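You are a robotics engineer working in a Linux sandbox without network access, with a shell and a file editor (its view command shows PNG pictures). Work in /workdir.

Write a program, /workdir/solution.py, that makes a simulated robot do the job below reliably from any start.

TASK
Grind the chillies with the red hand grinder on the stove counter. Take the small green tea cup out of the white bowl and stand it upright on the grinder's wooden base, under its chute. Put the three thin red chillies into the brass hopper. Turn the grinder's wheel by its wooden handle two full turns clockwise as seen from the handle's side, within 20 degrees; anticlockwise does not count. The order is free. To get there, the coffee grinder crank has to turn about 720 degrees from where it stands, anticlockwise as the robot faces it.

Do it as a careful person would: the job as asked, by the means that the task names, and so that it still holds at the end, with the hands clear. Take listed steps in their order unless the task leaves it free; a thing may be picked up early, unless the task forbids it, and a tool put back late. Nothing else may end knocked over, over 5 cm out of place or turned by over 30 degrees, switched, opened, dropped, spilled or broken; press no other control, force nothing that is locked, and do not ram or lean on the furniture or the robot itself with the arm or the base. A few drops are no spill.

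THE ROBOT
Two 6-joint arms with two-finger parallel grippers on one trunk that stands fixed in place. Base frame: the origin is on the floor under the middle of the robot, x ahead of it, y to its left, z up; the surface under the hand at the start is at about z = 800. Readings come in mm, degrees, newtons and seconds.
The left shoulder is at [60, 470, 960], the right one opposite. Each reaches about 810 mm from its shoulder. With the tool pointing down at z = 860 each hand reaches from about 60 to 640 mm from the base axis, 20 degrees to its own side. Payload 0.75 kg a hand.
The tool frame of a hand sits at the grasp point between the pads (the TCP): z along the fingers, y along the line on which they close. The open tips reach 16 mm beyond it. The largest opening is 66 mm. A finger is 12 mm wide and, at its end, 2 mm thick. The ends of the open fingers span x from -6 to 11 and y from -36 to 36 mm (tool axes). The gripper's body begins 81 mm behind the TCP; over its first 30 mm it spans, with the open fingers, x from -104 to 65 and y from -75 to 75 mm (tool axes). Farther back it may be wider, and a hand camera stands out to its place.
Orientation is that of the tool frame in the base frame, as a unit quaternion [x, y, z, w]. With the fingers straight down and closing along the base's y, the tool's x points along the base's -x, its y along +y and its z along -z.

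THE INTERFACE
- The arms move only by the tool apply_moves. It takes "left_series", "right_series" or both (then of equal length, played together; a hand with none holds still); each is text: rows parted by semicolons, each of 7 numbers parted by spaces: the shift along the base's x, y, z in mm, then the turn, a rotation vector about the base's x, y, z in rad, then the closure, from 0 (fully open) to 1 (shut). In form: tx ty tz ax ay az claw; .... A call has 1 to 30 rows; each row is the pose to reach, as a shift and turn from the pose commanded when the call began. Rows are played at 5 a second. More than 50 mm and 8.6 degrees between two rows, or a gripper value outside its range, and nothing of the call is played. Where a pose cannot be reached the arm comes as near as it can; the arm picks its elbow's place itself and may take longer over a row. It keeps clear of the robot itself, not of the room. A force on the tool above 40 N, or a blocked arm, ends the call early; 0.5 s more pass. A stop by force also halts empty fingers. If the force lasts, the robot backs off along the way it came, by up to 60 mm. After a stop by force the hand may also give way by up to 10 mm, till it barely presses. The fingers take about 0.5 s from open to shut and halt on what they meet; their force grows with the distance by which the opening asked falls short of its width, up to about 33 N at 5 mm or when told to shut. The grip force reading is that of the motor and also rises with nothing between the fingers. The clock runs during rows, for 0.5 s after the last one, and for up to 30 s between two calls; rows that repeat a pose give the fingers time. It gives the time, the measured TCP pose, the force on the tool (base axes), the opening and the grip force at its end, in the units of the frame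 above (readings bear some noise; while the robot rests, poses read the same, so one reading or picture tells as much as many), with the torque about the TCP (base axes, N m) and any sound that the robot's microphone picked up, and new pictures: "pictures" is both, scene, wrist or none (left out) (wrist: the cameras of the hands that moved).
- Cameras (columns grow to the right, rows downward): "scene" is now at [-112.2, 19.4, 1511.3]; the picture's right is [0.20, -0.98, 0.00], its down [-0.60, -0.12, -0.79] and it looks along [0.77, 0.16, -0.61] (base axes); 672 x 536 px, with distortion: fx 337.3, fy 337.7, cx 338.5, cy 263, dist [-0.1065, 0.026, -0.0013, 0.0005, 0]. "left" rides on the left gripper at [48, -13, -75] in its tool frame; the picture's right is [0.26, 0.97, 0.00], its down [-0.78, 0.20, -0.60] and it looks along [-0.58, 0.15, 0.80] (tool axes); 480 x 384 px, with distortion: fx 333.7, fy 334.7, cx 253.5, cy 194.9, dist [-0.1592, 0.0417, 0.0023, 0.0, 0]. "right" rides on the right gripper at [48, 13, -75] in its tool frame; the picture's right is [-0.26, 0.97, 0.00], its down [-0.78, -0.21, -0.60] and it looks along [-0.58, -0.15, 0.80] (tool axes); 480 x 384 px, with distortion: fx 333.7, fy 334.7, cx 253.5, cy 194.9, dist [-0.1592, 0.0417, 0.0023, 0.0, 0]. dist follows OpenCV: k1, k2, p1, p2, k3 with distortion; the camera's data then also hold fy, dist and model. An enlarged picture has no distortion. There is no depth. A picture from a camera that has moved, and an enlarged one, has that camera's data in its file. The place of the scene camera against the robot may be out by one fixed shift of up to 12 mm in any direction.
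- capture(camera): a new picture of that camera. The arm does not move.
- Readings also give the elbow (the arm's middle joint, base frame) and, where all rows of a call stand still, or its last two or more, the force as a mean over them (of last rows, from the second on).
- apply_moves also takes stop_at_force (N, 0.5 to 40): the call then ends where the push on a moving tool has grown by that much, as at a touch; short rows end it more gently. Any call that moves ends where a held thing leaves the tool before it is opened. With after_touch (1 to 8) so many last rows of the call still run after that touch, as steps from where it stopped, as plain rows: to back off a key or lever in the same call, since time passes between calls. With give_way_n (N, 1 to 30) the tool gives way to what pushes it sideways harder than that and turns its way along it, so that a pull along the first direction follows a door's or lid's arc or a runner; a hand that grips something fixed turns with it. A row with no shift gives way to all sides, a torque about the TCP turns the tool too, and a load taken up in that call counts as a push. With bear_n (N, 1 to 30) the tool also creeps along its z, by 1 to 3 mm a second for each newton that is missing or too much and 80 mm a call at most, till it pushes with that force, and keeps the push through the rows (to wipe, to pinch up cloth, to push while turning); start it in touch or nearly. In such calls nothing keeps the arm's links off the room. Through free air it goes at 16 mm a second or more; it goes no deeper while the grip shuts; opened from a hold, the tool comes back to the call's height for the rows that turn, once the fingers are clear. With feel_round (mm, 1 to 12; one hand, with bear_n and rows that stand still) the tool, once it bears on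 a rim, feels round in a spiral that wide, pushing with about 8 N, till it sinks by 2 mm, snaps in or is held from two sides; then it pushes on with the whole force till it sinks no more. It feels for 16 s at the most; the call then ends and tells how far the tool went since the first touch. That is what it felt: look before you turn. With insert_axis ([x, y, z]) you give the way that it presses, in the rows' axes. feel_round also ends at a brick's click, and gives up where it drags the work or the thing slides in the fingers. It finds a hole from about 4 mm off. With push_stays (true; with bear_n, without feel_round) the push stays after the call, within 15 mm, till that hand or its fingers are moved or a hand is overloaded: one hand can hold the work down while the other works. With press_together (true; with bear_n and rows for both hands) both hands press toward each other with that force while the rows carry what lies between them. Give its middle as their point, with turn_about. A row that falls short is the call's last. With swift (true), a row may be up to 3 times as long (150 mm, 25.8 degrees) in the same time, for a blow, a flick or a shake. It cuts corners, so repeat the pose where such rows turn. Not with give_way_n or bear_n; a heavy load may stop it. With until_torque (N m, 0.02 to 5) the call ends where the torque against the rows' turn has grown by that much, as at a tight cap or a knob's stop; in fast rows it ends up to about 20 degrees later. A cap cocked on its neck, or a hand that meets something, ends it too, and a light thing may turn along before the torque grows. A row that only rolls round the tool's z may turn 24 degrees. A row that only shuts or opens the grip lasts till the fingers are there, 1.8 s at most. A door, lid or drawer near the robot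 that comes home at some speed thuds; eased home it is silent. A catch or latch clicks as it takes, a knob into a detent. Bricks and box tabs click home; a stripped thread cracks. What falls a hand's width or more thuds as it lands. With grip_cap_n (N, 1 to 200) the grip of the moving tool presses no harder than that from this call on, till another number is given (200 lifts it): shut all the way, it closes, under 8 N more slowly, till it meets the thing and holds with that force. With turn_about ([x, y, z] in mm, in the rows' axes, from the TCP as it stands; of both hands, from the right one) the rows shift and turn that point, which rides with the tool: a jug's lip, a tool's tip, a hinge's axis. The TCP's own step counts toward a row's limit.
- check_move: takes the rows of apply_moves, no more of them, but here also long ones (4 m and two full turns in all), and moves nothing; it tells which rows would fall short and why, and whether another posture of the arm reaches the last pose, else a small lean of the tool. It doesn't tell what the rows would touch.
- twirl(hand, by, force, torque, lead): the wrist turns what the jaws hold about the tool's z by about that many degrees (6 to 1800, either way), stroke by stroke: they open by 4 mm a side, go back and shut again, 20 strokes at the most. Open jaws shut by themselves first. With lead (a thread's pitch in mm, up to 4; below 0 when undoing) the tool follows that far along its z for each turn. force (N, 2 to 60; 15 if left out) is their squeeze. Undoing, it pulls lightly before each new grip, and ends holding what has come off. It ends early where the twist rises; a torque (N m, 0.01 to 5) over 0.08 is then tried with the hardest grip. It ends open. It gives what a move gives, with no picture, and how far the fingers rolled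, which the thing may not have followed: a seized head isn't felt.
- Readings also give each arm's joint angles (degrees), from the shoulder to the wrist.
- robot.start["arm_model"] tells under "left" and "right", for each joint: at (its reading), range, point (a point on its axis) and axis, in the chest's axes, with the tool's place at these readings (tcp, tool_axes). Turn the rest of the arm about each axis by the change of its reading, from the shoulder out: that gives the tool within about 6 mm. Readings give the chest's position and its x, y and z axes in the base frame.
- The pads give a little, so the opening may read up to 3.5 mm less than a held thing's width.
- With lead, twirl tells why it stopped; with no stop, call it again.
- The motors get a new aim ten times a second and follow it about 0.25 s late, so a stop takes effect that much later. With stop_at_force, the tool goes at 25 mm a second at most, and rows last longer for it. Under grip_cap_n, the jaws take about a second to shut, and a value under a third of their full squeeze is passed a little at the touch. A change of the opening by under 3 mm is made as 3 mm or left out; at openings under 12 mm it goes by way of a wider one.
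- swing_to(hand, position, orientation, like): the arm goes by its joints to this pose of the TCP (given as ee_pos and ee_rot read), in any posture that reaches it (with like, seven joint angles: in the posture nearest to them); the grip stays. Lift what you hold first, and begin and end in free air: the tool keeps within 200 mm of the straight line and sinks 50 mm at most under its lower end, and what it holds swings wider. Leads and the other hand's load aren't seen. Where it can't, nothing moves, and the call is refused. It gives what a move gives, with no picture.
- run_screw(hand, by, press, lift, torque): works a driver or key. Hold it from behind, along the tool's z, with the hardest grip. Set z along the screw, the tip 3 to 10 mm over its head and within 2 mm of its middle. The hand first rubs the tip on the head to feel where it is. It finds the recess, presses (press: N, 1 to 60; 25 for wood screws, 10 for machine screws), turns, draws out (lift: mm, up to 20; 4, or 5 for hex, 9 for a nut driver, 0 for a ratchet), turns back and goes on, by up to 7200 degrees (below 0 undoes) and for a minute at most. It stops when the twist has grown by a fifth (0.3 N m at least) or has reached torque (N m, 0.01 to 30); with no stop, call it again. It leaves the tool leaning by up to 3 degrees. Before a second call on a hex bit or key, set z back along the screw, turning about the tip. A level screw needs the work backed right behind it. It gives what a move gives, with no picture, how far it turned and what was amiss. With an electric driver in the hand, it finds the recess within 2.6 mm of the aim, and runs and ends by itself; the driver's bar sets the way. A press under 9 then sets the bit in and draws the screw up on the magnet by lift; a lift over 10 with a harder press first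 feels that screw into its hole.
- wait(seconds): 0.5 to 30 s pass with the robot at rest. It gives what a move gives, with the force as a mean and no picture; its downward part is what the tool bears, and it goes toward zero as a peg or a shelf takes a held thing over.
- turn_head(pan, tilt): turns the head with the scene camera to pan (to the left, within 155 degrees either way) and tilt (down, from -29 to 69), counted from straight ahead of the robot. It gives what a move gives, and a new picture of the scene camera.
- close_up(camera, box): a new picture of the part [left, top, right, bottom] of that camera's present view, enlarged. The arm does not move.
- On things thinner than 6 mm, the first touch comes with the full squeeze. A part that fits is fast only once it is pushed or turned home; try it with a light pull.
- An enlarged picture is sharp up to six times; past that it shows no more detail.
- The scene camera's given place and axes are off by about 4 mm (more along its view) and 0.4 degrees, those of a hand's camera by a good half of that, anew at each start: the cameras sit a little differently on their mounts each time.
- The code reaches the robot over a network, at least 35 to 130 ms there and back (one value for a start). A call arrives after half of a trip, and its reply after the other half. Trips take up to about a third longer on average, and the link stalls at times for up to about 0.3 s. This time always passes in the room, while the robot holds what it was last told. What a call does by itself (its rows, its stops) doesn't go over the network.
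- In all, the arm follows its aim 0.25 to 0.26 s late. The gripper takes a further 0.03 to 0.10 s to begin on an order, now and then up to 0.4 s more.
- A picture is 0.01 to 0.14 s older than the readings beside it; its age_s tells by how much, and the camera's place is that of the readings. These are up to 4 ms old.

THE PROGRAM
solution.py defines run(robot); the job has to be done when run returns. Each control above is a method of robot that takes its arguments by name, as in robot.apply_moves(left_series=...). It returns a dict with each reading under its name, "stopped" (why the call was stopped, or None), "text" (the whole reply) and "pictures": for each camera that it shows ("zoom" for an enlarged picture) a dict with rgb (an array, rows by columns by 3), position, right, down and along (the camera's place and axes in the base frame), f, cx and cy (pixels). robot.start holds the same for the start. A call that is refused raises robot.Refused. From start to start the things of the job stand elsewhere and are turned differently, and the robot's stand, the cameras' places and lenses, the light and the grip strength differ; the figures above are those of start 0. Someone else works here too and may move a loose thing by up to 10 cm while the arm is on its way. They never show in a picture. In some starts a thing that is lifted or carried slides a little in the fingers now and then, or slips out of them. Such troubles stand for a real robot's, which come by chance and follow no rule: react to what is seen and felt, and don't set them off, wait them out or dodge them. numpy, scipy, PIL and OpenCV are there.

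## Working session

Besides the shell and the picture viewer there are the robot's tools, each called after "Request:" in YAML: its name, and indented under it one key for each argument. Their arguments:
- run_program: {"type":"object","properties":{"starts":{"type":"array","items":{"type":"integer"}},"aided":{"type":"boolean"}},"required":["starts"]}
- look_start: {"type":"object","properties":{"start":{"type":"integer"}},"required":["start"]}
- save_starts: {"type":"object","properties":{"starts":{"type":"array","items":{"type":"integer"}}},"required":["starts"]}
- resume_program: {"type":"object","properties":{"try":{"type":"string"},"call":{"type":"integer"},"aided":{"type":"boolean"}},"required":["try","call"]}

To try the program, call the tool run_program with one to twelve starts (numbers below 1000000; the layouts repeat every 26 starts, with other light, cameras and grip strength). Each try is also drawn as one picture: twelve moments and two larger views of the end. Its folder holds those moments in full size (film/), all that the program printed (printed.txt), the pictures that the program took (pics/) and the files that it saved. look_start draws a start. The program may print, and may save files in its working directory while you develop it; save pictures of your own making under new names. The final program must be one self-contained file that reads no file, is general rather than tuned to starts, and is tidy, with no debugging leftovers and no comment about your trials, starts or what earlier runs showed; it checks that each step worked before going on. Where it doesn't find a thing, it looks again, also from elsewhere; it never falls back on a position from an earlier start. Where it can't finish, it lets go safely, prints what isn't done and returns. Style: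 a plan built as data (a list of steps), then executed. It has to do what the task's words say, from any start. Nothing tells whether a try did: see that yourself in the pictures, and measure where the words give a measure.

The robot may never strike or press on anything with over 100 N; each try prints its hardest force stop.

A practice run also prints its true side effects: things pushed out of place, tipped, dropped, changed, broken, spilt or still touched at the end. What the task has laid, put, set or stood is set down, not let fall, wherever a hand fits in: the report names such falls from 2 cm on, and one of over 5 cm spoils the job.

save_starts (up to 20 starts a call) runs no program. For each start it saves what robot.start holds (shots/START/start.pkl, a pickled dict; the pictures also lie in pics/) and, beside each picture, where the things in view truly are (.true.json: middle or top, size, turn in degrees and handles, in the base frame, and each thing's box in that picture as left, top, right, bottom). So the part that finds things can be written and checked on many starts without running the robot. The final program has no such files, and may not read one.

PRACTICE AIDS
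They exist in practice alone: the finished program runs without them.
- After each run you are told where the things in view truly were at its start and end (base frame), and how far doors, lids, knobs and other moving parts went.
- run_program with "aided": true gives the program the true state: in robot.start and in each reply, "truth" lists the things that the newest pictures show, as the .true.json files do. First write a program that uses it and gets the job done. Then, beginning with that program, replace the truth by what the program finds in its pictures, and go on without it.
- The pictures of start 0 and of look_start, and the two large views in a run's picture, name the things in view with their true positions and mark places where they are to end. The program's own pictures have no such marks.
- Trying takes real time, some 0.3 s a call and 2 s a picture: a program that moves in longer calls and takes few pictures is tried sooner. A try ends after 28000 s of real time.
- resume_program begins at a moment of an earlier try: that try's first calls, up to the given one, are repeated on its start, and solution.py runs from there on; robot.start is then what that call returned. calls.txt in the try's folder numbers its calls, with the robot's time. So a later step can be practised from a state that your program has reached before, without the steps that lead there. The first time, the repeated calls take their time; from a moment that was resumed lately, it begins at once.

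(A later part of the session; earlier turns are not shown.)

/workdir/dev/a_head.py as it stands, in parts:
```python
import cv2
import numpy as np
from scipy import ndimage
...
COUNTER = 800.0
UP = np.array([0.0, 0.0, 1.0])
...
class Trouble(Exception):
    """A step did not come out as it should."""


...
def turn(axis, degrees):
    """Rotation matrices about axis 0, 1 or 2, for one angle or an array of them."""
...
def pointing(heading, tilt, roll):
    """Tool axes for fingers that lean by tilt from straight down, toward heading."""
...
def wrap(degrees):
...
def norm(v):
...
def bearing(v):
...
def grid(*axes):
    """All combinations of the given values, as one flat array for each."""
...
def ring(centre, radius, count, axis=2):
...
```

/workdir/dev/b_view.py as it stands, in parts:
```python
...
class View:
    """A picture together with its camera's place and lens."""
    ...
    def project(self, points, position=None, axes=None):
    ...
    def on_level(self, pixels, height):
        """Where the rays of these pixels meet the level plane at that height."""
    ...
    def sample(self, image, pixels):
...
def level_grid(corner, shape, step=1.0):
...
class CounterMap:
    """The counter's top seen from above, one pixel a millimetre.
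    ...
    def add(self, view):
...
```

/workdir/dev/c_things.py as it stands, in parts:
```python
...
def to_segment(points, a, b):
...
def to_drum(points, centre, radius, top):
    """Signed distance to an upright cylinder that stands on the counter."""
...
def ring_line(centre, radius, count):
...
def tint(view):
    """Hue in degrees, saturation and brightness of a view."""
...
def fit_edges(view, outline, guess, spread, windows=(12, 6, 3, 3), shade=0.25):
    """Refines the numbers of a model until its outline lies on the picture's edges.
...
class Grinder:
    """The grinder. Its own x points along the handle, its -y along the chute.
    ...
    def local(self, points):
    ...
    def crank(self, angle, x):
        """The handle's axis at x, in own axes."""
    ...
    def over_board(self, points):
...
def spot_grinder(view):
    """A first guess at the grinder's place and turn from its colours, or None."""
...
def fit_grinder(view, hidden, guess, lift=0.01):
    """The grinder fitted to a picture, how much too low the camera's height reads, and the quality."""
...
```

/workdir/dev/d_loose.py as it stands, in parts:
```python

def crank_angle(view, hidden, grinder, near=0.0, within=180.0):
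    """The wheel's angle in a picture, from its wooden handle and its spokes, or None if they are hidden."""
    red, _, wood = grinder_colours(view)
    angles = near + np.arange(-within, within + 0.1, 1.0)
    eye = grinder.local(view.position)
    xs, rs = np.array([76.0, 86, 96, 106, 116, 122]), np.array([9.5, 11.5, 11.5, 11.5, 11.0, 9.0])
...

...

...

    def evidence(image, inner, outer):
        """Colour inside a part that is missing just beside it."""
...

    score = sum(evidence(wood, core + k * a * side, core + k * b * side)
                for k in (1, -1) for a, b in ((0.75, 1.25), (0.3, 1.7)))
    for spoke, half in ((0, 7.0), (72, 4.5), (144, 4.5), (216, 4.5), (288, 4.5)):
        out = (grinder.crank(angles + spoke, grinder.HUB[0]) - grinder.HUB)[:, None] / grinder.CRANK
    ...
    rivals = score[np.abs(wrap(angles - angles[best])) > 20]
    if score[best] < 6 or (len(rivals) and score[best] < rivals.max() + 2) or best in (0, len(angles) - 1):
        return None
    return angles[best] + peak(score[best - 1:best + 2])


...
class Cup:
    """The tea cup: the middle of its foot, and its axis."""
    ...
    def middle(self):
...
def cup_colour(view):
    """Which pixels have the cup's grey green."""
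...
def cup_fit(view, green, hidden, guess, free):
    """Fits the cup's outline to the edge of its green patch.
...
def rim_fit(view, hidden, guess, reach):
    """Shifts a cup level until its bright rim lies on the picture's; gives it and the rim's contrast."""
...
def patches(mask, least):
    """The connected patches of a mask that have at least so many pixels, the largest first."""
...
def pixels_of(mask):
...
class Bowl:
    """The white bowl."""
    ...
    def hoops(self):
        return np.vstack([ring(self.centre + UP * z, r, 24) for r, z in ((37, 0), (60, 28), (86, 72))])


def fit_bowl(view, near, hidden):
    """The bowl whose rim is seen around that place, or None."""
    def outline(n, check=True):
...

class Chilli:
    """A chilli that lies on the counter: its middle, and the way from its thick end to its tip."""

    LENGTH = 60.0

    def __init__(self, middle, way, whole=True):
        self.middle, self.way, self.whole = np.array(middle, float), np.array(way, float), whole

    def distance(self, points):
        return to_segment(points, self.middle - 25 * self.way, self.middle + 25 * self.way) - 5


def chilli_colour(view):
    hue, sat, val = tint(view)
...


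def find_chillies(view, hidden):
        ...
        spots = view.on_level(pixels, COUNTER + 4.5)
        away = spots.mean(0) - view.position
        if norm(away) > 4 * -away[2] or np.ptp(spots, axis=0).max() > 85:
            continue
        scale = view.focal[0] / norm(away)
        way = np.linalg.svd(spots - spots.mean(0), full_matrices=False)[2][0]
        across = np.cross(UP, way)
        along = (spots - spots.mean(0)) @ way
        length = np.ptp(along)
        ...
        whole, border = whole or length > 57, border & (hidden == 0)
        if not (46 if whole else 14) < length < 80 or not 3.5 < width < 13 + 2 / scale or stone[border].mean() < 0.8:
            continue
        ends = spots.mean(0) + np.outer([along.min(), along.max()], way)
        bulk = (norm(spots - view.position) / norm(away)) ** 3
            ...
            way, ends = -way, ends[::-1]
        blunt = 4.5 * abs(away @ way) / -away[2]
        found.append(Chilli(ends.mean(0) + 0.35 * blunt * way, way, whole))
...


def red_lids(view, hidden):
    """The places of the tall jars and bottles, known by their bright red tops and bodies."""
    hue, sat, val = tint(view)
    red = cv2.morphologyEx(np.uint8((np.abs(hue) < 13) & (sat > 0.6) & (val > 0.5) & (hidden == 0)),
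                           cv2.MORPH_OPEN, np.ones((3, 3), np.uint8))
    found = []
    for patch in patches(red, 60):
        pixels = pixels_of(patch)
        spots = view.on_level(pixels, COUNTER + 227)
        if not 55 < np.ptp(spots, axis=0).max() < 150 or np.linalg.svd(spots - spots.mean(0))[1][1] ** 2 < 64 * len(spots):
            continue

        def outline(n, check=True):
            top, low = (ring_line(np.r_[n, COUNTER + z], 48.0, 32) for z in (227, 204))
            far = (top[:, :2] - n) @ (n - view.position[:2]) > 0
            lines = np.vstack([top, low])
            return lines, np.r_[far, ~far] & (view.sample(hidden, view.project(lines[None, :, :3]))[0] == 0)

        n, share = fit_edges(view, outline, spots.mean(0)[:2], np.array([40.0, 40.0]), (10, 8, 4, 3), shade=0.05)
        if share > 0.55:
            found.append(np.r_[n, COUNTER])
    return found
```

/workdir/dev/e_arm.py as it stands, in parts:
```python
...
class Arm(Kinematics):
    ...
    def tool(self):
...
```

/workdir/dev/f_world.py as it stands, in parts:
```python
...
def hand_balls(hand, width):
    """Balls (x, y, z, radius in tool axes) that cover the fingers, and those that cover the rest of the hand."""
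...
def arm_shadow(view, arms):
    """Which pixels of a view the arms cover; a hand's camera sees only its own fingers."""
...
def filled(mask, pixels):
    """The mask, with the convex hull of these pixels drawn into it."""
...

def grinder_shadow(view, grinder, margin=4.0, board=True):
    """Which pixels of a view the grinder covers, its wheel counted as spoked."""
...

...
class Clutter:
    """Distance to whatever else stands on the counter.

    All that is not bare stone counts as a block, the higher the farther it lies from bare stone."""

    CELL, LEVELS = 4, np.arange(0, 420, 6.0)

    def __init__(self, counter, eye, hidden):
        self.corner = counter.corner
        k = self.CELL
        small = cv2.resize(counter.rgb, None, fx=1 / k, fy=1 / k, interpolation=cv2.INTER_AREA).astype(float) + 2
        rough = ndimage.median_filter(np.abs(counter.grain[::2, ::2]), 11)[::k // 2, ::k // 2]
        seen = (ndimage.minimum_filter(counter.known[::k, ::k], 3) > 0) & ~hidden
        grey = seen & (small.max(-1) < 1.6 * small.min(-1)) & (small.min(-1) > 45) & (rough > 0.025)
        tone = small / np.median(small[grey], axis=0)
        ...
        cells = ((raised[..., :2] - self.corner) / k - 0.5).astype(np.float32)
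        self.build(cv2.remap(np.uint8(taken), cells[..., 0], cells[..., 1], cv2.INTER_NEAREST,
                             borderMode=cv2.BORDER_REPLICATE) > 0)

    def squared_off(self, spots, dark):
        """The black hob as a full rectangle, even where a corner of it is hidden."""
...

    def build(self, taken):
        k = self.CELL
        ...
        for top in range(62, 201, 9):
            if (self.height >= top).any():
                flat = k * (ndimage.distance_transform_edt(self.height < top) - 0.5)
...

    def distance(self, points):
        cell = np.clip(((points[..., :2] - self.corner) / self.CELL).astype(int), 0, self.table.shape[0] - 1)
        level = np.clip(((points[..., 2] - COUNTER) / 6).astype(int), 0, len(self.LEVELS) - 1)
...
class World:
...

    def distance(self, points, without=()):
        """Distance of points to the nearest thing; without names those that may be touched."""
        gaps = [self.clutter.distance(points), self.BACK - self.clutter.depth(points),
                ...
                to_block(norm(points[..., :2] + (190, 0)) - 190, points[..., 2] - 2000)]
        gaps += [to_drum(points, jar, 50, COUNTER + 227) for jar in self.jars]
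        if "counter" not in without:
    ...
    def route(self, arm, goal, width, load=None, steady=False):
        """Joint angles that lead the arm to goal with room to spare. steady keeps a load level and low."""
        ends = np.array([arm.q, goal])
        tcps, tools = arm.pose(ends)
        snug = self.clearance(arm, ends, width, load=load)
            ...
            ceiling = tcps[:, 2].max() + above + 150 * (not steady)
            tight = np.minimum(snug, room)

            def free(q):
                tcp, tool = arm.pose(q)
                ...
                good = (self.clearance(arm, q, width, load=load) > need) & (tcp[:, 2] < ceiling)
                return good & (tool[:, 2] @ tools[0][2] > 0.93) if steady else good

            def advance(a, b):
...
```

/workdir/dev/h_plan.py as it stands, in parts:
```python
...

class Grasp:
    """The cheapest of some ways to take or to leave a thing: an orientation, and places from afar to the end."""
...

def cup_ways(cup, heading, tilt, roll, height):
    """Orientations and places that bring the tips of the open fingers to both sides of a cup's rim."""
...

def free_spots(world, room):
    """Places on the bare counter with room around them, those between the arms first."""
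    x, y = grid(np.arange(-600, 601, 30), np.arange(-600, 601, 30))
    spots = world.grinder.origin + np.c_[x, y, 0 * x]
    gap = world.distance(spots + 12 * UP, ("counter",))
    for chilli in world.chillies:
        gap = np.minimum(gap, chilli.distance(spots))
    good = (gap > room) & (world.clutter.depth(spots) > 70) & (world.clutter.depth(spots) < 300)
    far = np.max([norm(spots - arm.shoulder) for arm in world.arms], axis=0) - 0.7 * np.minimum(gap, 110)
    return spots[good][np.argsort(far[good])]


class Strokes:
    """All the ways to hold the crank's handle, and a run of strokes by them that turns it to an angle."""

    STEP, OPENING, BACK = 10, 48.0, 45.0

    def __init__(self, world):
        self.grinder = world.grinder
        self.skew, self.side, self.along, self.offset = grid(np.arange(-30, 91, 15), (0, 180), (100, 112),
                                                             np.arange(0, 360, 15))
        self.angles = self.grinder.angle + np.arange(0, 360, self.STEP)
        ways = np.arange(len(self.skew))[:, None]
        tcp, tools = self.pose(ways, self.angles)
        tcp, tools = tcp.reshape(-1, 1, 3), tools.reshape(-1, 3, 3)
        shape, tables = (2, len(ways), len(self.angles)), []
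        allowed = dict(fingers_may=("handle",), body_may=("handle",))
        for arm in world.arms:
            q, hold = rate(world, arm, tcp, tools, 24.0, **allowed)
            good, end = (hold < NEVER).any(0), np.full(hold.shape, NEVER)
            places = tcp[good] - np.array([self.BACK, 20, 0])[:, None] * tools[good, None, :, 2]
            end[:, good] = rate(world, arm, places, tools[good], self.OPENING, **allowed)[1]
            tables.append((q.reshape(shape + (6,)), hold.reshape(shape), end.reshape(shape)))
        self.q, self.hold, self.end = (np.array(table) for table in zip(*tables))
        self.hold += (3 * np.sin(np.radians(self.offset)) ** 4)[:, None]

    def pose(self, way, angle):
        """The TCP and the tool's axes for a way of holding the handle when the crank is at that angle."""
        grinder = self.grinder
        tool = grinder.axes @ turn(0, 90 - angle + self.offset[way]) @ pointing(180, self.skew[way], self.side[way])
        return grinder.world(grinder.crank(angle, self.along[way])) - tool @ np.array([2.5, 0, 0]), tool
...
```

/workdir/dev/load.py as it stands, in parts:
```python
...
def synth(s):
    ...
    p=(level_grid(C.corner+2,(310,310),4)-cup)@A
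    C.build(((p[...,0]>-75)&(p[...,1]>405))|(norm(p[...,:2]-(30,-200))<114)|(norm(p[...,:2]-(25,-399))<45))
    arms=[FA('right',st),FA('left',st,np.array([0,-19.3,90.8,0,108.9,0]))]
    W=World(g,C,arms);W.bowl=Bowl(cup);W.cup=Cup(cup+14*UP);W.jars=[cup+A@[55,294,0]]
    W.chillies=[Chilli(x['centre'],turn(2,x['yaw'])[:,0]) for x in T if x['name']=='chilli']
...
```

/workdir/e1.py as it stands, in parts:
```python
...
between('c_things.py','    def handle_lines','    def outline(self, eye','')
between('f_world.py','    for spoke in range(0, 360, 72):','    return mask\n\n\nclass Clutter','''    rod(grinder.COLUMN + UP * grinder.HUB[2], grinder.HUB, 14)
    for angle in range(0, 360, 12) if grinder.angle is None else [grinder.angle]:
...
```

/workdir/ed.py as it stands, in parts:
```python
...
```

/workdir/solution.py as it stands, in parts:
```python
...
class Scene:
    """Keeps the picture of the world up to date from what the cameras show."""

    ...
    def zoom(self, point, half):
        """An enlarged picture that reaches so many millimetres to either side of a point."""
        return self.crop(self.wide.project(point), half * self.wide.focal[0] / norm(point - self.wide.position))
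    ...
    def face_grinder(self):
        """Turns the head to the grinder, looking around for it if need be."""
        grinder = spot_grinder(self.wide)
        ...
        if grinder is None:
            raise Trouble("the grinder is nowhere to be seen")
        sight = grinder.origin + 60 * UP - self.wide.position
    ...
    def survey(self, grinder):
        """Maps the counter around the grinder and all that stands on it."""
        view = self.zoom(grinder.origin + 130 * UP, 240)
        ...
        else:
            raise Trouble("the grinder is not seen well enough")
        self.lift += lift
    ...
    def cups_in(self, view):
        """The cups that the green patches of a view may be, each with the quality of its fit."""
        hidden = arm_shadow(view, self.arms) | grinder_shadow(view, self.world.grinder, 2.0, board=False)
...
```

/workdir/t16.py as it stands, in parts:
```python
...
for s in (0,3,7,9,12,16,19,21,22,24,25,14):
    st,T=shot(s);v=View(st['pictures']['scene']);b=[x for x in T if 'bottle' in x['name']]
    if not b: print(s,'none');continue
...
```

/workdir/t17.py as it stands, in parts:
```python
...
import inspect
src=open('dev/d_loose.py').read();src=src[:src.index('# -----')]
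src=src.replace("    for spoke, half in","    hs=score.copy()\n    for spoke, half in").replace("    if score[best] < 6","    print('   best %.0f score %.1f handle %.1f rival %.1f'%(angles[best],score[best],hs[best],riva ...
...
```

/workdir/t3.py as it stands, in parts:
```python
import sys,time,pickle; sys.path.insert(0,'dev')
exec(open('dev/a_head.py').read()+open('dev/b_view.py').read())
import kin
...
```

```bash
cd /workdir; cat > e2.py <<'E'
from ed import *
sub('a_head.py','import cv2\n','''"""Grinds the chillies: feeds the hopper, stands the cup under the chute and turns the wheel twice.

Lengths are in millimetres and angles in degrees, in the robot's base frame."""
import copy

import cv2
''')
sub('a_head.py','''    """A step did not come out as it should."""
''','''    """A step did not come out as it should. The weight tells how much of the step's patience that uses up."""

    def __init__(self, what, weight=1):
        super().__init__(what)
        self.weight = weight
''')
sub('d_loose.py','''    score = sum(evidence(wood, core + k * a * side, core + k * b * side)
                for k in (1, -1) for a, b in ((0.75, 1.25), (0.3, 1.7)))
''','''    score = handle = sum(evidence(wood, core + k * a * side, core + k * b * side)
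                         for k in (1, -1) for a, b in ((0.75, 1.25), (0.3, 1.7)))
''')
between('d_loose.py','    if score[best] < 6 or','    return angles[best] + peak','''    plain = score[best] > 13 and handle[best] > 5 if within > 35 else score[best] > 7
    if not plain or score[best] < rivals.max(initial=0) + 2 or best in (0, len(angles) - 1):
        return None
''')
sub('d_loose.py','''def crank_angle(view, hidden, grinder, near=0.0, within=180.0):''','''def crank_angle(view, hidden, grinder, within):''')
sub('d_loose.py','''    angles = near + np.arange(-within, within + 0.1, 1.0)
''','''    angles = (grinder.angle or 0.0) + np.arange(-within, within + 0.1, 1.0)
''')
sub('d_loose.py','''        return np.vstack([ring(self.centre + UP * z, r, 24) for r, z in ((37, 0), (60, 28), (86, 72))])
''','''        return np.vstack([ring(self.centre + UP * z, r, 24) for r, z in ((37, 0), (60, 28), (86, 72))])

    def holds(self, point):
        return norm((point - self.centre)[:2]) < 60
''')
between('d_loose.py','class Chilli:','    def distance(self, points):\n        return to_segment(points, self.middle - 25','''class Chilli:
    """A chilli that lies flat: its middle, the way from its thick end to its tip, and whether all of it was seen."""

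    RADIUS = 4.5

    def __init__(self, middle, way, whole=True):
        self.middle, self.way, self.whole = np.array(middle, float), np.array(way, float), whole
        self.put_off = 0

''')
between('d_loose.py','def chilli_colour','        away = spots.mean(0)','''def find_chillies(view, hidden, floor):
    """The chillies in this view; floor(point) gives the height of what lies under a point."""
    hue, sat, val = tint(view)
    red, found = (np.abs(hue) < 13) & (sat > 0.55) & (val > 0.3), []
    ground = ((sat < 0.4) | ((hue > 13) & (hue < 40))) & (val > 0.15)
    count, labels, stats, _ = cv2.connectedComponentsWithStats((red & (hidden == 0)).astype(np.uint8))
    for i in 1 + np.flatnonzero(stats[1:, cv2.CC_STAT_AREA] >= 10):
        patch = (labels == i).astype(np.uint8)
        pixels = pixels_of(patch)
        spots = view.on_level(pixels, floor(view.on_level(pixels.mean(0), COUNTER + 20)) + Chilli.RADIUS)
''')
sub('d_loose.py','or stone[border].mean() < 0.8:\n            continue\n',':\n            continue\n        if not border.any() or ground[border].mean() < 0.8 or np.percentile(sat[patch > 0], 75) < 0.7:\n            continue\n')
sub('d_loose.py','< 13 + 2 / scale :','< 13 + 2 / scale:')
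sub('d_loose.py','blunt = 4.5 * abs','blunt = Chilli.RADIUS * abs')
between('d_loose.py','def red_lids',None,'''def red_lids(view, hidden):
    """The tops of the tall jars, known by their bright red lids."""
    hue, sat, val = tint(view)
    red = cv2.morphologyEx(np.uint8((np.abs(hue) < 13) & (sat > 0.6) & (val > 0.5) & (hidden == 0)),
                           cv2.MORPH_OPEN, np.ones((3, 3), np.uint8))

    def outline(n, check=True):
        top, low = (ring_line(np.r_[n, COUNTER + z], 48.0, 32) for z in (227, 204))
        far = (top[:, :2] - n) @ (n - view.position[:2]) > 0
        lines = np.vstack([top, low])
        return lines, np.r_[far, ~far] & (view.sample(hidden, view.project(lines[None, :, :3]))[0] == 0)

    for patch in patches(red, 60):
        spots = view.on_level(pixels_of(patch), COUNTER + 227)
        if 55 < np.ptp(spots, axis=0).max() < 150 and np.linalg.eigvalsh(np.cov(spots.T))[1] > 64:
            n, share = fit_edges(view, outline, spots.mean(0)[:2], np.array([40.0, 40.0]), (10, 8, 4, 3), shade=0.05)
            if share > 0.55:
                yield np.r_[n, COUNTER + 227]


def red_bottles(view, hidden):
    """The tops of bottles that may stand where the broad red patches of a view begin."""
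    hue, sat, val = tint(view)
    red = cv2.morphologyEx(np.uint8((np.abs(hue) < 13) & (sat > 0.6) & (val > 0.25) & (hidden == 0)),
                           cv2.MORPH_OPEN, np.ones((5, 5), np.uint8))
    for patch in patches(red, 40):
        away = (view.on_level(pixels_of(patch), COUNTER) - view.position)[:, :2]
        front = away[norm(away) < norm(away).min() + 15].mean(0)
        yield np.r_[view.position[:2] + front * (1 + 38 / norm(front)), COUNTER + 245]
''')

# clutter: what has not been seen counts as tall
between('f_world.py','    All that is not bare stone counts','        self.corner = counter.corner','''    All that is not bare stone counts as a block, the higher the farther it lies from bare stone.
    The back of the counter counts as full of tall things wherever it has not been seen."""

    CELL, LEVELS, TALL = 4, np.arange(0, 420, 6.0), 250

    def __init__(self, counter, eye, covered, unseen):
''')
sub('f_world.py','''        seen = (ndimage.minimum_filter(counter.known[::k, ::k], 3) > 0) & ~hidden
''','''        unseen = unseen | (ndimage.minimum_filter(counter.known[::k, ::k], 3, mode="constant") == 0)
        seen = ~unseen & ~covered
''')
between('f_world.py','        self.build(cv2.remap(np.uint8(taken)','    def squared_off','''        taken = cv2.remap(np.uint8(taken), cells[..., 0], cells[..., 1], cv2.INTER_NEAREST, None, cv2.BORDER_REPLICATE)
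        self.build(taken > 0, unseen & ~covered & (self.depth(spots) > 260))

''')
between('f_world.py','    def build(self, taken):','            if (self.height >= top)','''    def build(self, taken, tall):
        k = self.CELL
        self.height = taken * np.minimum(62 + 0.3 * k * ndimage.distance_transform_edt(taken), 200)
        self.height[tall] = self.TALL
        self.table = np.full(taken.shape + self.LEVELS.shape, 500, np.float32)
        for top in (*range(62, 201, 9), self.TALL):
''')
sub('f_world.py','to_drum(points, jar, 50, COUNTER + 227)','to_drum(points, jar, 50, jar[2])')
sub('f_world.py','''    def distance(self, points, without=()):
        """Distance of points to the nearest thing''','''    def place_grinder(self, grinder):
        """Gives the grinder a new place; a cup on its board goes with it."""
        if self.cup and self.grinder.over_board(self.cup.foot):
            self.cup = Cup(grinder.world(self.grinder.local(self.cup.foot)), self.cup.axis)
        self.grinder = grinder

    def supposing(self, grinder):
        """The world as it would be with the grinder elsewhere."""
        world = copy.copy(self)
        world.place_grinder(grinder)
        return world

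    def floor(self, point):
        """The height of what a thing at this place would stand on."""
        if self.bowl and self.bowl.holds(point):
            return COUNTER + Bowl.FLOOR
        return COUNTER + Grinder.BASE[2] * self.grinder.over_board(point)

    def distance(self, points, without=()):
        """Distance of points to the nearest thing''')
sub('f_world.py','''        """Joint angles that lead the arm to goal with room to spare. steady keeps a load level and low."""''','''        """Joint angles that lead the arm to goal with room to spare.

        A load stays above the counter if it can; steady also keeps it level and low."""''')
sub('f_world.py','''            tight = np.minimum(snug, room)
''','''            tight = np.minimum(snug, room)
            brink = min(self.clutter.depth(tcps).min() - 8, 45) if load is not None and room > 10 else -np.inf
''')
sub('f_world.py','''                return good & (tool[:, 2] @ tools[0][2] > 0.93) if steady else good
''','''                good &= self.clutter.depth(tcp) > brink
                return good & (tool[:, 2] @ tools[0][2] > 0.93) if steady else good
''')
sub('f_world.py','''def grinder_shadow(view''','''def hull_shadow(view, points):
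    """Which pixels of a view the convex hull of these points covers."""
    ahead = (points - view.position) @ view.axes[2] > 15
    return filled(np.zeros(view.rgb.shape[:2], np.uint8), view.project(points[ahead]))


def covers(view, mask, spots):
    """Which spots lie behind a view's mask."""
    return view.sample(cv2.dilate(mask, np.ones((5, 5), np.uint8)), view.project(spots)) > 0


def grinder_shadow(view''')
E
python3 e2.py
cat > dev/g_scene.py <<'E'


# ---------------------------------------------------------------- finding things

class Scene:
    """Keeps the picture of the world up to date from what the cameras show."""

    def __init__(self, robot, arms):
        self.robot, self.arms = robot, arms
        self.wide, self.lift = View(robot.start["pictures"]["scene"]), 0.0
        self.world = self.counter = None

    # -- pictures of the scene camera

    def placed(self, picture):
        view = View(picture)
        view.position = view.position + self.lift * UP
        return view

    def whole(self):
        self.wide = self.placed(self.robot.capture(camera="scene")["pictures"]["scene"])
        return self.wide

    def crop(self, pixel, half):
        half = np.minimum(np.array([half, 0.8 * half]), self.wide.size / 2 - 1)
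        pixel = np.clip(pixel, half, self.wide.size - 1 - half)
        box = [int(v) for v in (*(pixel - half), *(pixel + half))]
        return self.placed(self.robot.close_up(camera="scene", box=box)["pictures"]["zoom"])

    def zoom(self, point, half):
        """An enlarged picture that reaches so many millimetres to either side of a point."""
        return self.crop(self.wide.project(point), half * self.wide.focal[0] / norm(point - self.wide.position))

    def tiles(self):
        """Enlarged pictures that cover the counter around the grinder."""
        centre = self.world.grinder.origin
        half = 250 * self.wide.focal[0] / norm(centre - self.wide.position)
        return [self.crop(self.wide.project(centre) + half * np.array(at), half)
                for at in zip(*grid([0, -1.85, 1.85], [0.65, -0.75]))]

    def turn_head(self, pan, tilt):
        self.wide = self.placed(self.robot.turn_head(pan=float(pan), tilt=float(tilt))["pictures"]["scene"])

    def hidden(self, view, board=False):
        return arm_shadow(view, self.arms) | grinder_shadow(view, self.world.grinder, board=board)

    def out_of_sight(self, view, spots):
        """Which spots of the counter, the board or the bowl the view does not show."""
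        mask, bowl = self.hidden(view), self.world.bowl
        lost = covers(view, mask, spots[None])[0] | ~view.inside(view.project(spots))
        if bowl:
            inside = covers(view, hull_shadow(view, bowl.hoops()[-24:]), spots[None])[0] & (spots[:, 2] > COUNTER + 10)
            lost |= covers(view, hull_shadow(view, bowl.hoops()), spots[None])[0] & ~inside
        return lost

    # -- the grinder and the counter

    def face_grinder(self):
        """Turns the head to the grinder, looking around for it if need be."""
        grinder = spot_grinder(self.wide)
        for pan in (0, 55, -55, 110, -110):
            if grinder is None:
                self.turn_head(pan, 38)
                grinder = spot_grinder(self.wide)
        if grinder is None:
            raise Trouble("the grinder is nowhere to be seen")
        sight = grinder.origin + 60 * UP - self.wide.position
        self.turn_head(bearing(sight), np.degrees(np.arctan2(-sight[2], norm(sight[:2]))))
        return grinder

    def survey(self, grinder):
        """Maps the counter around the grinder and all that stands on it."""
        view = self.zoom(grinder.origin + 130 * UP, 240)
        hidden = arm_shadow(view, self.arms)
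        grinder, lift, share = fit_grinder(view, hidden, grinder, 10)
        if share < 0.5:
            grinder, lift, share = fit_grinder(view, hidden, spot_grinder(self.whole()) or grinder, 10)
        if share < 0.5:
            raise Trouble("the grinder is not seen well enough")
        self.lift += lift
        for v in (view, self.wide):
            v.position = v.position + lift * UP
        grinder.angle = crank_angle(view, hidden, grinder, 180)
        self.world, self.counter = World(grinder, None, self.arms), CounterMap(grinder.origin)
        views = self.tiles()
        for v in [view] + views:
            self.counter.add(v)
        self.map_clutter()
        if self.find_cup(views):
            self.map_clutter()
        self.find_chillies(views)

    def map_clutter(self):
        world, view = self.world, self.wide
        spots = level_grid(self.counter.corner + 2, np.array(self.counter.known.shape) // 4, 4)
        things = grinder_shadow(view, world.grinder) | (hull_shadow(view, world.bowl.hoops()) if world.bowl else 0)
        arms = arm_shadow(view, self.arms)
        world.clutter = Clutter(self.counter, view.position, covers(view, things, spots), covers(view, arms, spots))
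        world.jars = [top for finder in (red_lids, red_bottles) for top in finder(view, things | arms)
                      if 150 < world.clutter.depth(top) < World.BACK and world.grinder.distance(top - 120 * UP) > 25]

    def check_grinder(self, slack=7.0):
        """Looks whether the grinder is where it was, within that slack; tells whether it has moved."""
        old = self.world.grinder
        view = self.zoom(old.origin + 130 * UP, 240)
        new, _, share = fit_grinder(view, arm_shadow(view, self.arms), old)
        guess = spot_grinder(self.whole()) if share < 0.5 else None
        if guess:
            guess.angle = old.angle
            view = self.zoom(guess.origin + 130 * UP, 240)
            new, _, share = fit_grinder(view, arm_shadow(view, self.arms), guess)
        moved = share >= 0.5 and norm(new.origin - old.origin) + 2 * abs(wrap(new.yaw - old.yaw)) > slack
        if moved:
            self.world.place_grinder(new)
        return moved

    # -- the cup and the chillies

    def cups_in(self, view):
        """The cups that the green patches of a view may be, each with the quality of its fit."""
        world = self.world
        covered = arm_shadow(view, self.arms) | grinder_shadow(view, world.grinder, 2.0, board=False)
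        for patch in patches(cup_colour(view) & ~covered, 150):
            spot = view.on_level(pixels_of(patch).mean(0), COUNTER + 38)
            size = np.sqrt(patch.sum()) * ((spot - view.position) @ view.axes[2]) / view.focal[0]
            if not 20 < size < 85 or not 0 < world.clutter.depth(spot) < World.BACK:
                continue
            hidden = covered
            if world.bowl and world.bowl.holds(spot):
                hoops = world.bowl.hoops()
                mouth = cv2.erode(hull_shadow(view, hoops[-24:]), np.ones((9, 9), np.uint8))
                hidden = covered | (hull_shadow(view, hoops) > mouth)
            cup = Cup([*spot[:2], world.floor(spot) if world.bowl else COUNTER + Bowl.FLOOR])
            cup, share = cup_fit(view, patch, hidden, cup, np.array([50, 50, 0.01, 0.01, 0.01, 0.01]))
            cup, contrast = rim_fit(view, hidden, cup, 12)
            if share > 0.5 and contrast > 0.11:
                yield share * contrast * min(size, 55), cup, view

    def find_cup(self, views):
        """Looks for the cup in these views, and for the bowl round it if it is in a new place; tells whether it was there."""
        world = self.world
        found = [fit for view in views for fit in self.cups_in(view)]
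        if not found:
            return False
        _, cup, view = max(found, key=lambda fit: fit[0])
        if not world.grinder.over_board(cup.foot) and (world.cup is None or norm(cup.foot - world.cup.foot) > 20):
            near = view.on_level(view.project(cup.foot + Cup.HEIGHT * cup.axis), COUNTER + Bowl.FLOOR + Cup.HEIGHT)
            fits = (fit_bowl(v, near, self.hidden(v)) for v in (self.zoom(near, 150), view))
            world.bowl = next(filter(None, fits), world.bowl or Bowl(near))
            cup = max(self.cups_in(view), key=lambda fit: fit[0], default=(0, cup))[1]
        world.cup = cup
        return True

    def chillies_in(self, view):
        world = self.world
        return [chilli for chilli in find_chillies(view, self.hidden(view), world.floor)
                if -10 < world.clutter.depth(chilli.middle) < 420 and norm(chilli.middle - world.grinder.origin) < 700
                and all(norm((chilli.middle - jar)[:2]) > 52 for jar in world.jars)]

    def find_chillies(self, views):
        """Brings the list of chillies up to date for the parts that these views show."""
        world, found = self.world, []
        for view in views:
            found += self.chillies_in(view)
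            world.chillies = [old for old in world.chillies if self.out_of_sight(view, ring(old.middle, 24, 8)).any()]
        kept = []
        for chilli in sorted(found + world.chillies, key=lambda c: not c.whole):
            if all(other.distance(chilli.middle) > (4 if chilli.whole else 16) for other in kept):
                kept.append(chilli)
        world.chillies = kept
E
sed -i 's/C.build(((p\[...,0\]>-75)&(p\[...,1\]>405))|(norm(p\[...,:2\]-(30,-200))<114)|(norm(p\[...,:2\]-(25,-399))<45))/C.build(((p[...,0]>-75)\&(p[...,1]>405))|(norm(p[...,:2]-(30,-200))<114),p[...,0]>9e9)/; s/W.jars=\[cup+A@\[55,294,0\]\]/W.jars=[cup+A@[55,294,227],cup+A@[25,-399,245]]/; s/tg\[.yaw.\])$/tg["yaw"],0.0)/' dev/load.py; tail -9 dev/load.py
```

```text
    cup=np.array([x for x in T if x['name']=='tea cup'][0]['centre'][:2]+[800.]) if s!=20 else np.array([286,1035,800.])
    A=turn(2,90 if s==20 else 0);g=Grinder(*tg['centre'][:2],tg["yaw"],0.0)
    C=Clutter.__new__(Clutter);C.corner=np.round(g.origin[:2])-620;C.inward=A[:2,0];C.edge=(cup+A@[-357,0,0])[:2]
    p=(level_grid(C.corner+2,(310,310),4)-cup)@A
    C.build(((p[...,0]>-75)&(p[...,1]>405))|(norm(p[...,:2]-(30,-200))<114),p[...,0]>9e9)
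    arms=[FA('right',st),FA('left',st,np.array([0,-19.3,90.8,0,108.9,0]))]
    W=World(g,C,arms);W.bowl=Bowl(cup);W.cup=Cup(cup+14*UP);W.jars=[cup+A@[55,294,227],cup+A@[25,-399,245]]
    W.chillies=[Chilli(x['centre'],turn(2,x['yaw'])[:,0]) for x in T if x['name']=='chilli']
    return W
```

```bash
cd /workdir; cat > e3.py <<'E'
from ed import *
sub('g_scene.py','self.world = self.counter = None','self.world = self.counter = self.surveyed = None')
sub('g_scene.py','''        self.map_clutter()
        if self.find_cup(views):
            self.map_clutter()
''','''        self.surveyed = self.wide, grinder_shadow(self.wide, grinder), arm_shadow(self.wide, self.arms)
        self.map_clutter()
        self.find_cup(views)
''')
sub('g_scene.py','''        world, view = self.world, self.wide
''','''        world, (view, things, arms) = self.world, self.surveyed
''')
sub('g_scene.py','''        things = grinder_shadow(view, world.grinder) | (hull_shadow(view, world.bowl.hoops()) if world.bowl else 0)
        arms = arm_shadow(view, self.arms)
''','''        if world.bowl:
            things = things | hull_shadow(view, world.bowl.hoops())
''')
sub('g_scene.py','''            world.bowl = next(filter(None, fits), world.bowl or Bowl(near))
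''','''            first, world.bowl = world.bowl is None, next(filter(None, fits), world.bowl or Bowl(near))
            if first:
                self.map_clutter()
''')
between('h_plan.py','class Grasp:','def cup_ways','''def free_spots(world, room):
    """Places on the bare counter with room around them, those between the arms first."""
    x, y = grid(np.arange(-600, 601, 30), np.arange(-600, 601, 30))
    spots = world.grinder.origin + np.c_[x, y, 0 * x]
    gap = world.distance(spots + 12 * UP, ("counter",))
    for chilli in world.chillies:
        gap = np.minimum(gap, chilli.distance(spots))
    good = (gap > room) & (world.clutter.depth(spots) > 70) & (world.clutter.depth(spots) < 300)
    far = np.max([norm(spots - arm.shoulder) for arm in world.arms], axis=0) - 0.7 * np.minimum(gap, 110)
    return spots[good][np.argsort(far[good])]


def spread_out(spots, count):
    """The first few of these spots that lie apart."""
    chosen = []
    for spot in spots:
        if len(chosen) < count and all(norm(spot - other) > 65 for other in chosen):
            chosen.append(spot)
    return chosen


def cheapest(options):
    return min(options, key=lambda option: option.cost)


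class Grasp:
    """The cheapest of some ways to take or to leave a thing: an orientation, and places from afar to the end.

    way holds the numbers that tell how the thing sits in the fingers, and onward where it is to be left."""

    def __init__(self, arm, q, cost, places, tools, ways=()):
        flip, self.number = np.unravel_index(cost.argmin(), cost.shape)
        self.arm, self.q, self.cost = arm, q[flip, self.number], cost[flip, self.number]
        self.places, self.tool = places[self.number], tools[self.number]
        self.arms, self.way, self.onward = [arm], [numbers[self.number] for numbers in ways], None

    def then(self, onward, cost):
        grasp = copy.copy(self)
        grasp.onward, grasp.cost = onward, self.cost + cost
        return grasp


# -- the cup

HEADINGS = np.arange(0, 360, 10)


def cup_load(cup, tcp, tool):
    """Balls that cover a cup between the fingers, in tool axes."""
    hoops = cup.foot + np.vstack([ring(UP * 36, 21, 8), ring(UP * 9, 13, 6)]) @ cup.axes.T
    return np.c_[(hoops - tcp) @ tool, np.full(len(hoops), 9.0)]


''')
between('h_plan.py','def cup_ways',None,'''def cup_poses(world, arm, cup, tilt, roll, height, heading):
    """Rates ways that bring the tips of the open fingers to both sides of a cup's rim.

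    The places lead in from afar, then up until the cup is free, then a little aside."""
    tools = cup.axes @ pointing(heading, tilt, roll)
    end = cup.foot + np.outer(height, cup.axis) - tools @ np.array([2.5, 0, 7.0])
    above = end + UP * (72.0 if world.bowl and world.bowl.distance(cup.middle) < 45 else 14.0)
    aside = above + 12 * UP + 60 * np.cross(UP, tools[..., 1]) * np.cos(np.radians(roll))[:, None]
    places = np.stack([*(end - back * tools[..., 2] for back in (75, 45, 22, 0)), above, aside], 1)
    q, cost = rate(world, arm, places, tools, OPENING, -3.0, fingers_may=("cup",), body_may=("cup",))
    return q, cost + travel(q[:, :, 0], arm.q) + (height - 39) / 8, places, tools


def cup_grasp(world, arm, cup, foot):
    """The best grasp by which this arm takes the cup and can stand it at foot."""
    ways = grid([0, 10, 20, *range(28, 66, 3)], (0, 180), (39, 43), HEADINGS)
    q, cost, places, tools = cup_poses(world, arm, cup, *ways)
    later = cup_poses(world, arm, Cup(foot), *ways)[1].reshape(2, -1, len(HEADINGS)).min(-1)
    return Grasp(arm, q, cost + np.repeat(later, len(HEADINGS), axis=1), places, tools, ways[:3]).then(foot, 0)


def cup_leave(world, arm, way, foot):
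    """The best way to stand a cup that is held like this at foot."""
    q, cost, places, tools = cup_poses(world, arm, Cup(foot), *grid(*way, HEADINGS))
    return Grasp(arm, q, cost + 4 * (np.sign(q[:, :, 0, 4]) != np.sign(arm.q[4])), places, tools).then(foot, 0)


def plan_cup(world, thorough):
    """The grasp that takes the cup to the grinder, or else to a spot from where it can be taken on."""
    goal = world.grinder.world(Grinder.CUP_SPOT)

    def best(cup, foot):
        return cheapest(cup_grasp(world, arm, cup, foot) for arm in world.arms)

    options = [best(world.cup, goal)]
    if thorough and options[0].cost > 26:
        options += [best(world.cup, spot).then(spot, 4 + best(Cup(spot), goal).cost)
                    for spot in spread_out(free_spots(world, 65), 6)]
    return cheapest(options)


# -- the chillies

TIPS = np.array([2.5, 0.0, 11.0])


def chilli_load(tilt, roll, hold):
    """Balls along a chilli that was taken so, in tool axes."""
    return np.c_[TIPS + np.outer(np.linspace(-26, 26, 5) - hold, pointing(0, tilt, roll)[0]), np.full(5, 4.0)]


def chilli_poses(world, arm, chilli, tilt, roll, hold, lean, skew, width):
    """Rates ways that bring the finger tips down on both sides of a chilli."""
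    tools = turn(2, bearing(chilli.way) + skew) @ turn(0, lean) @ pointing(0, tilt, roll)
    tips, floor = hand_balls(arm.hand, width - 6)[0], chilli.middle[2] - Chilli.RADIUS
    end = chilli.middle + np.outer(hold, chilli.way) - tools @ TIPS
    end[:, 2] = floor + 0.5 - (placed(tips, np.zeros(3), tools)[..., 2] - tips[:, 3]).min(-1)
    places = np.stack([chilli.middle - tools @ np.array([-14.0, 0, 76]), end - 22 * tools[..., 2], end], 1)
    q, cost = rate(world, arm, places + 8 * UP * (floor > COUNTER + 5), tools, width, fingers_may=("counter",))
    for other in world.chillies:
        if other is not chilli:
            cost = cost + np.maximum(6 - other.distance(placed(tips, end, tools)).min(-1), 0)
    return q, cost + travel(q[:, :, 0], arm.q), places, tools


def chilli_grasp(world, arm, chilli, hopper=None):
    """The best way to take a chilli; with a hopper, one that also lets it be laid in low."""
    tilts, rolls, holds, leans = np.arange(-60, 61, 10), (0, 180), (-18, -9, 0), (0, -10, 10, -20, 20)
    later = [hopper.drop(chilli_load(*way)).cost if hopper else 0 for way in zip(*grid(tilts, rolls, holds))]
    tilt, roll, hold, lean = grid(tilts, rolls, holds, leans)
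    awkward = np.repeat(later, len(leans)) + (tilt / 45) ** 2 + (lean / 7) ** 2 + np.abs(hold + 15) / 4
    awkward += np.random.default_rng(len(arm.looked)).uniform(0, 3 * chilli.put_off, len(tilt))
    options = []
    for skew, width, extra in ((0, 32, 0), (0, 22, 2), (25, 32, 4), (-25, 32, 4), (45, 42, 8), (-45, 42, 8)):
        if not options or cheapest(options).cost > extra + 3:
            q, cost, places, tools = chilli_poses(world, arm, chilli, tilt, roll, hold, lean, skew, width)
            options.append(Grasp(arm, q, cost + awkward + extra, places, tools, (tilt, roll, hold, 0 * tilt + width)))
    return cheapest(options)


def chilli_leave(world, arm, way, laid):
    """The way to lay a chilli that is held like this on the counter again."""
    return Grasp(arm, *chilli_poses(world, arm, laid, *grid(*way[:3], 0), 0, 24.0)).then(laid, 0)


def chilli_beds(world, count):
    """Ways in which a chilli could lie on free spots of the counter."""
    return [Chilli(spot + Chilli.RADIUS * UP, turn(2, heading)[:, 0])
            for spot in spread_out(free_spots(world, 60), count) for heading in range(0, 360, 45)]


def plan_chilli(world, thorough, chilli):
    """The grasp that takes this chilli to the hopper, or else to a spot from where it can be taken on."""
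    hoppers = [Hopper(world, arm) for arm in world.arms]

    def best(target):
        return cheapest(chilli_grasp(world, hopper.arm, target, hopper) for hopper in hoppers)

    options = [best(chilli)]
    if thorough and options[0].cost > 24:
        take = cheapest(chilli_grasp(world, arm, chilli) for arm in world.arms)
        for laid in chilli_beds(world, 3) if take.cost + 10 < options[0].cost else []:
            leave = chilli_leave(world, take.arm, take.way, laid)
            if leave.cost < 6:
                options.append(take.then(laid, 8 + leave.cost + best(laid).cost))
    return cheapest(options)


class Hopper:
    """The poses in which an arm's finger tips fit into the hopper."""

    REST = 217.0

    def __init__(self, world, arm):
        self.arm, self.grinder = arm, world.grinder
        heading, tilt, roll, beyond, height = grid(np.arange(0, 360, 20), np.arange(0, 71, 10), np.arange(0, 360, 30),
                                                   (0, 10, 20), np.arange(232, 282, 7))
        tools = pointing(heading, tilt, roll)
        end = self.grinder.world(Grinder.COLUMN) + np.outer(height, UP) + beyond[:, None] * turn(2, heading)[..., 0]
        places = (end - tools @ TIPS)[:, None] + np.array([45.0, 18, 0])[:, None] * (UP - tools[..., 2])[:, None]
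        q, cost = rate(world, arm, places, tools, 20.0, 4.0)
        good = (cost < NEVER).any(0) | (np.arange(len(tools)) == 0)
        self.q, self.cost, self.places, self.tools = q[:, good], cost[:, good], places[good], tools[good]

    def drop(self, load):
        """The best way to lay in a chilli that is held like this."""
        points = self.grinder.local(placed(load, self.places[:, -1], self.tools)) - Grinder.COLUMN
        fall = points[..., 2].mean(1) - self.REST
        fits = (Grinder.SHAPE(points).min(1) > 3) & (norm(points[..., :2]).max(1) < 48) & (fall < 38)
        fits &= points[..., 2].min(1) > self.REST
        cost = self.cost + (np.maximum(fall - 10, 0) / 7) ** 2 + NEVER * ~fits + travel(self.q[:, :, 0], self.arm.q)
        return Grasp(self.arm, self.q, cost, self.places, self.tools)


# -- the wheel and the grinder

class Strokes:
    """The cheapest run of strokes that turns the crank to an angle, out of all the ways to hold its handle."""

    STEP, OPENING, BACK = 10, 48.0, 45.0

    def __init__(self, world, goal):
        self.grinder = world.grinder
        self.skew, self.side, self.along, self.offset = grid(np.arange(-30, 91, 15), (0, 180), (100, 112),
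                                                             np.arange(0, 360, 15))
        ways, angles = np.arange(len(self.skew))[:, None], self.grinder.angle + np.arange(0, 360, self.STEP)
        tcp, tools = self.pose(ways, angles)
        tcp, tools = tcp.reshape(-1, 1, 3), tools.reshape(-1, 3, 3)
        shape, tables = (2, len(ways), len(angles)), []
        allowed = dict(fingers_may=("handle",), body_may=("handle",))
        for arm in world.arms:
            q, hold = rate(world, arm, tcp, tools, 24.0, **allowed)
            good, end = (hold < NEVER).any(0), np.full(hold.shape, NEVER)
            places = tcp[good] - np.array([self.BACK, 20, 0])[:, None] * tools[good, None, :, 2]
            end[:, good] = rate(world, arm, places, tools[good], self.OPENING, **allowed)[1]
            tables.append((q.reshape(shape + (6,)), hold.reshape(shape), end.reshape(shape)))
        q, hold, end = (np.array(table) for table in zip(*tables))
        self.cost, run = self.chain(q, hold + (3 * np.sin(np.radians(self.offset)) ** 4)[:, None], end, goal)
        self.run = [(world.arms[number], 1 - 2 * flip, *rest) for number, flip, *rest in run]
        self.arms = [arm for arm in world.arms if any(stroke[0] is arm for stroke in self.run)]

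    def pose(self, way, angle):
        """The TCP and the tool's axes for a way of holding the handle when the crank is at that angle."""
        grinder = self.grinder
        tool = grinder.axes @ turn(0, 90 - angle + self.offset[way]) @ pointing(180, self.skew[way], self.side[way])
        return grinder.world(grinder.crank(angle, self.along[way])) - tool @ np.array([2.5, 0, 0]), tool

    def chain(self, q, hold, end, goal):
        """The least cost, and its strokes as (arm's number, bend of the wrist, way, first angle, last angle)."""
        start, shape, count = self.grinder.angle, hold.shape[:3], hold.shape[3]
        length = max(1, int(round((goal - start) / self.STEP)))
        hold, end, q = hold.reshape(-1, count), end.reshape(-1, count), q.reshape(-1, count, 6)
        jump = np.abs(q - np.roll(q, 1, 1)).max(-1) > 30
        best = {0: (0.0, [])}
        for a in range(length):
            worst = hold[:, a % count]
            for b in range(a + 1, min(a + 20, length) + 1) if a in best else []:
                worst = np.maximum(worst, hold[:, b % count] + NEVER * jump[:, b % count])
                cost = best[a][0] + 6 + worst * (1 + (b - a) / 12) + (end[:, a % count] + end[:, b % count]) / 2
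                if cost.min() < best.get(b, (NEVER / 3,))[0]:
                    angles = start + a * self.STEP, goal if b == length else start + b * self.STEP
                    best[b] = (cost.min(), best[a][1] + [(*np.unravel_index(cost.argmin(), shape), *angles)])
        return best.get(length, (NEVER, []))


def plan_drag(world, target):
    """The best way to hold the grinder's column while it is slid along the counter to target."""
    home = world.grinder
    shift, twist = target.world(Grinder.COLUMN) - home.world(Grinder.COLUMN), wrap(target.yaw - home.yaw)
    stages = [home.moved(t * shift, t * twist) for t in np.linspace(0, 1, 5)]
    board = np.array(grid([-1, 0, 1], np.linspace(-1, 1, 5), 1)).T * Grinder.BASE
    outside = np.vstack([board, ring(Grinder.HUB, Grinder.CRANK + 7, 16, 0), ring(Grinder.COLUMN + UP * 271, 58, 8),
                         home.crank(home.angle, np.array([96.0, 127.0]))])
    room = [min(world.distance(stage.world(outside), ("grinder", "counter", "cup")).min(),
                world.clutter.depth(stage.world(board)).min() + 4,
                *(chilli.distance(stage.world(board)).min() - 12 for chilli in world.chillies)) for stage in stages]
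    blocked = NEVER * (min(room[1:4]) < min(room[0], room[4], 14) - 2)
    ways = pointing(*grid(np.arange(0, 360, 15), (60, 70, 80, 90), (0, 180)))
    options = []
    for arm in world.arms:
        rated = []
        for stage in stages:
            tools = stage.axes @ ways
            places = stage.world(Grinder.COLUMN + 88 * UP) + np.array([-75.0, -35, 6])[:, None] * tools[:, None, :, 2]
            rated.append((*rate(world.supposing(stage), arm, places, tools, OPENING), places, tools))
        q, cost, places, tools = zip(*rated)
        cost = np.max(cost, axis=0) + blocked + NEVER * (np.abs(np.diff(q, axis=0)).max((0, 3, 4)) > 45)
        options.append(Grasp(arm, q[0], cost + travel(q[0][:, :, 0], arm.q), places[0], tools[0]))
    drag = cheapest(options).then(target, 0)
    drag.shift, drag.twist, drag.room = shift, twist, min(room[4] - min(room[0], 14), 0)
    return drag


def plan_room(world, planner, cost):
    """A drag of the grinder after which planner finds a plan that is well below this cost, or None."""
    inward = np.r_[world.clutter.inward, 0]
    moves = sorted(zip(*grid((0, 45, 90), (0, -45, 45), np.arange(-60, 61, 30))), key=lambda m: norm(np.array(m)))
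    best, cost = None, min(cost, NEVER / 4) * 0.7
    for back, side, twist in moves[1:]:
        effort = 0.15 * norm(np.array([back, side, twist]))
        drag = plan_drag(world, world.grinder.moved(side * np.cross(UP, inward) - back * inward, twist))
        if drag.room > -2 and 2 * drag.cost + effort < cost:
            total = 2 * drag.cost + effort + planner(world.supposing(drag.onward), False).cost
            best, cost = (drag, total) if total < cost else (best, cost)
    return best
''')
E
python3 e3.py; cat > t18.py <<'E'
exec(open('dev/load.py').read())
for s in map(int,sys.argv[1:]):
    W=synth(s);t=time.time();out=[]
    if s==20: W.arms[1].rest=W.arms[1].q=np.array([-5,30,50,0,100,0.])
    for c in list(W.chillies):
        p=plan_chilli(W,True,c);out.append('%s%.0f%s'%(p.arm.hand[0],p.cost,'*' if p.onward else ''))
    W.chillies=[];t1=time.time();p=plan_cup(W,True);out.append('cup %s%.0f%s'%(p.arm.hand[0],p.cost,'' if p.onward[2]>810 else '*'))
    W.cup=Cup(W.grinder.world(Grinder.CUP_SPOT));t2=time.time();S=Strokes(W,720);out.append('crank %.0f n%d'%(S.cost,len(S.run)))
    if S.cost>110:
        d=plan_room(W,lambda w,_:Strokes(w,720),S.cost)
        if d:
            W2=W.supposing(d.onward);S2=Strokes(W2,720);out.append('drag %s %s %.0f c%.1f -> %.0f n%d back %.1f'%(d.arm.hand,d.shift[:2],d.twist,d.cost,S2.cost,len(S2.run),plan_drag(W2,W.grinder).cost))
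    print(s,*out,'(%.0f %.0f %.0f s)'%(t1-t,t2-t1,time.time()-t2),flush=True)
E
export OMP_NUM_THREADS=1; python3 t18.py $(seq 0 2 25) > o1.txt 2>&1 & python3 t18.py $(seq 1 2 25) > o2.txt 2>&1; wait; cat o1.txt o2.txt | sort -n
```

```text
Still running in the background as job /tmp/bash_jobs.1000/86a86fd811a5 (pid 3975).
```

```bash
cd /workdir; cat o1.txt o2.txt | sort -n; cat /tmp/bash_jobs.1000/86a86fd811a5/rc; ps aux | grep t18 | head -3
```

```text
0 l8 l4 l13 cup r12 crank 1000000 n0 drag left [-90. -45.] 60 c3.3 -> 42 n6 back 2.7 (18 1 76 s)
1 r14 l5 r15 cup r6 crank 55 n8 (30 2 3 s)
2 r17* l6 l18 cup r18 crank 69 n7 (25 2 6 s)
3 r11 l5 r11 cup r6 crank 82 n10 (26 2 4 s)
4 r38* l11 r19 cup r10 crank 47 n7 (20 1 7 s)
5 r7 l7 r7 cup r6 crank 132 n12 drag left [-45.  45.] 60 c2.8 -> 65 n8 back 2.7 (22 2 56 s)
6 r7 l9 r7 cup r8 crank 194 n16 drag left [ 0. 45.] 60 c3.1 -> 49 n6 back 2.7 (21 2 44 s)
7 r3 l14 r6 cup r8* crank 24 n4 (22 29 12 s)
8 r11 l9 r13 cup r6 crank 41 n6 (17 2 9 s)
9 r5 l19 r5 cup r31* crank 24 n4 (17 20 15 s)
10 r21 l12 r34* cup r10 crank 47 n7 (19 2 7 s)
11 r12 l16 r12 cup r10 crank 44 n6 (13 2 8 s)
12 r15 l21 r11 cup r8 crank 24 n4 (12 2 9 s)
13 r11 l8 r11 cup r9 crank 24 n4 (16 2 9 s)
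14 r7 l8 r9 cup r8 crank 102 n11 (18 2 3 s)
15 r20 l3 r12 cup r6 crank 134 n12 drag left [ 0. 45.] 60 c2.8 -> 74 n9 back 2.7 (24 2 51 s)
16 r4 r16 r5 cup r6 crank 30 n5 (22 2 8 s)
17 r7 l12 r12 cup r6 crank 32 n5 (22 2 7 s)
18 r11 l5 r11 cup r7 crank 1000000 n0 drag left [0. 0.] -60 c2.9 -> 24 n4 back 3.1 (23 2 102 s)
19 l23 l8 l10 cup r8 crank 75 n10 (28 1 3 s)
20 l2 l4 l16 cup l7 crank 54 n7 (32 2 4 s)
21 r28* l7 l21 cup r17 crank 51 n7 (25 1 6 s)
22 r8 l6 r10 cup r21 crank 24 n4 (20 2 12 s)
23 r13 l14 l8 cup r6 crank 143 n14 drag left [  0. -45.] 60 c3.0 -> 44 n6 back 2.8 (36 2 53 s)
24 r4 r16 r5 cup r9* crank 24 n4 (19 24 11 s)
25 r11 l9 r14 cup r16 crank 115 n13 (16 2 33 s)
0
agent     4113  0.0  0.0   4320  2664 ?        S    21:05   0:00 grep t18
```

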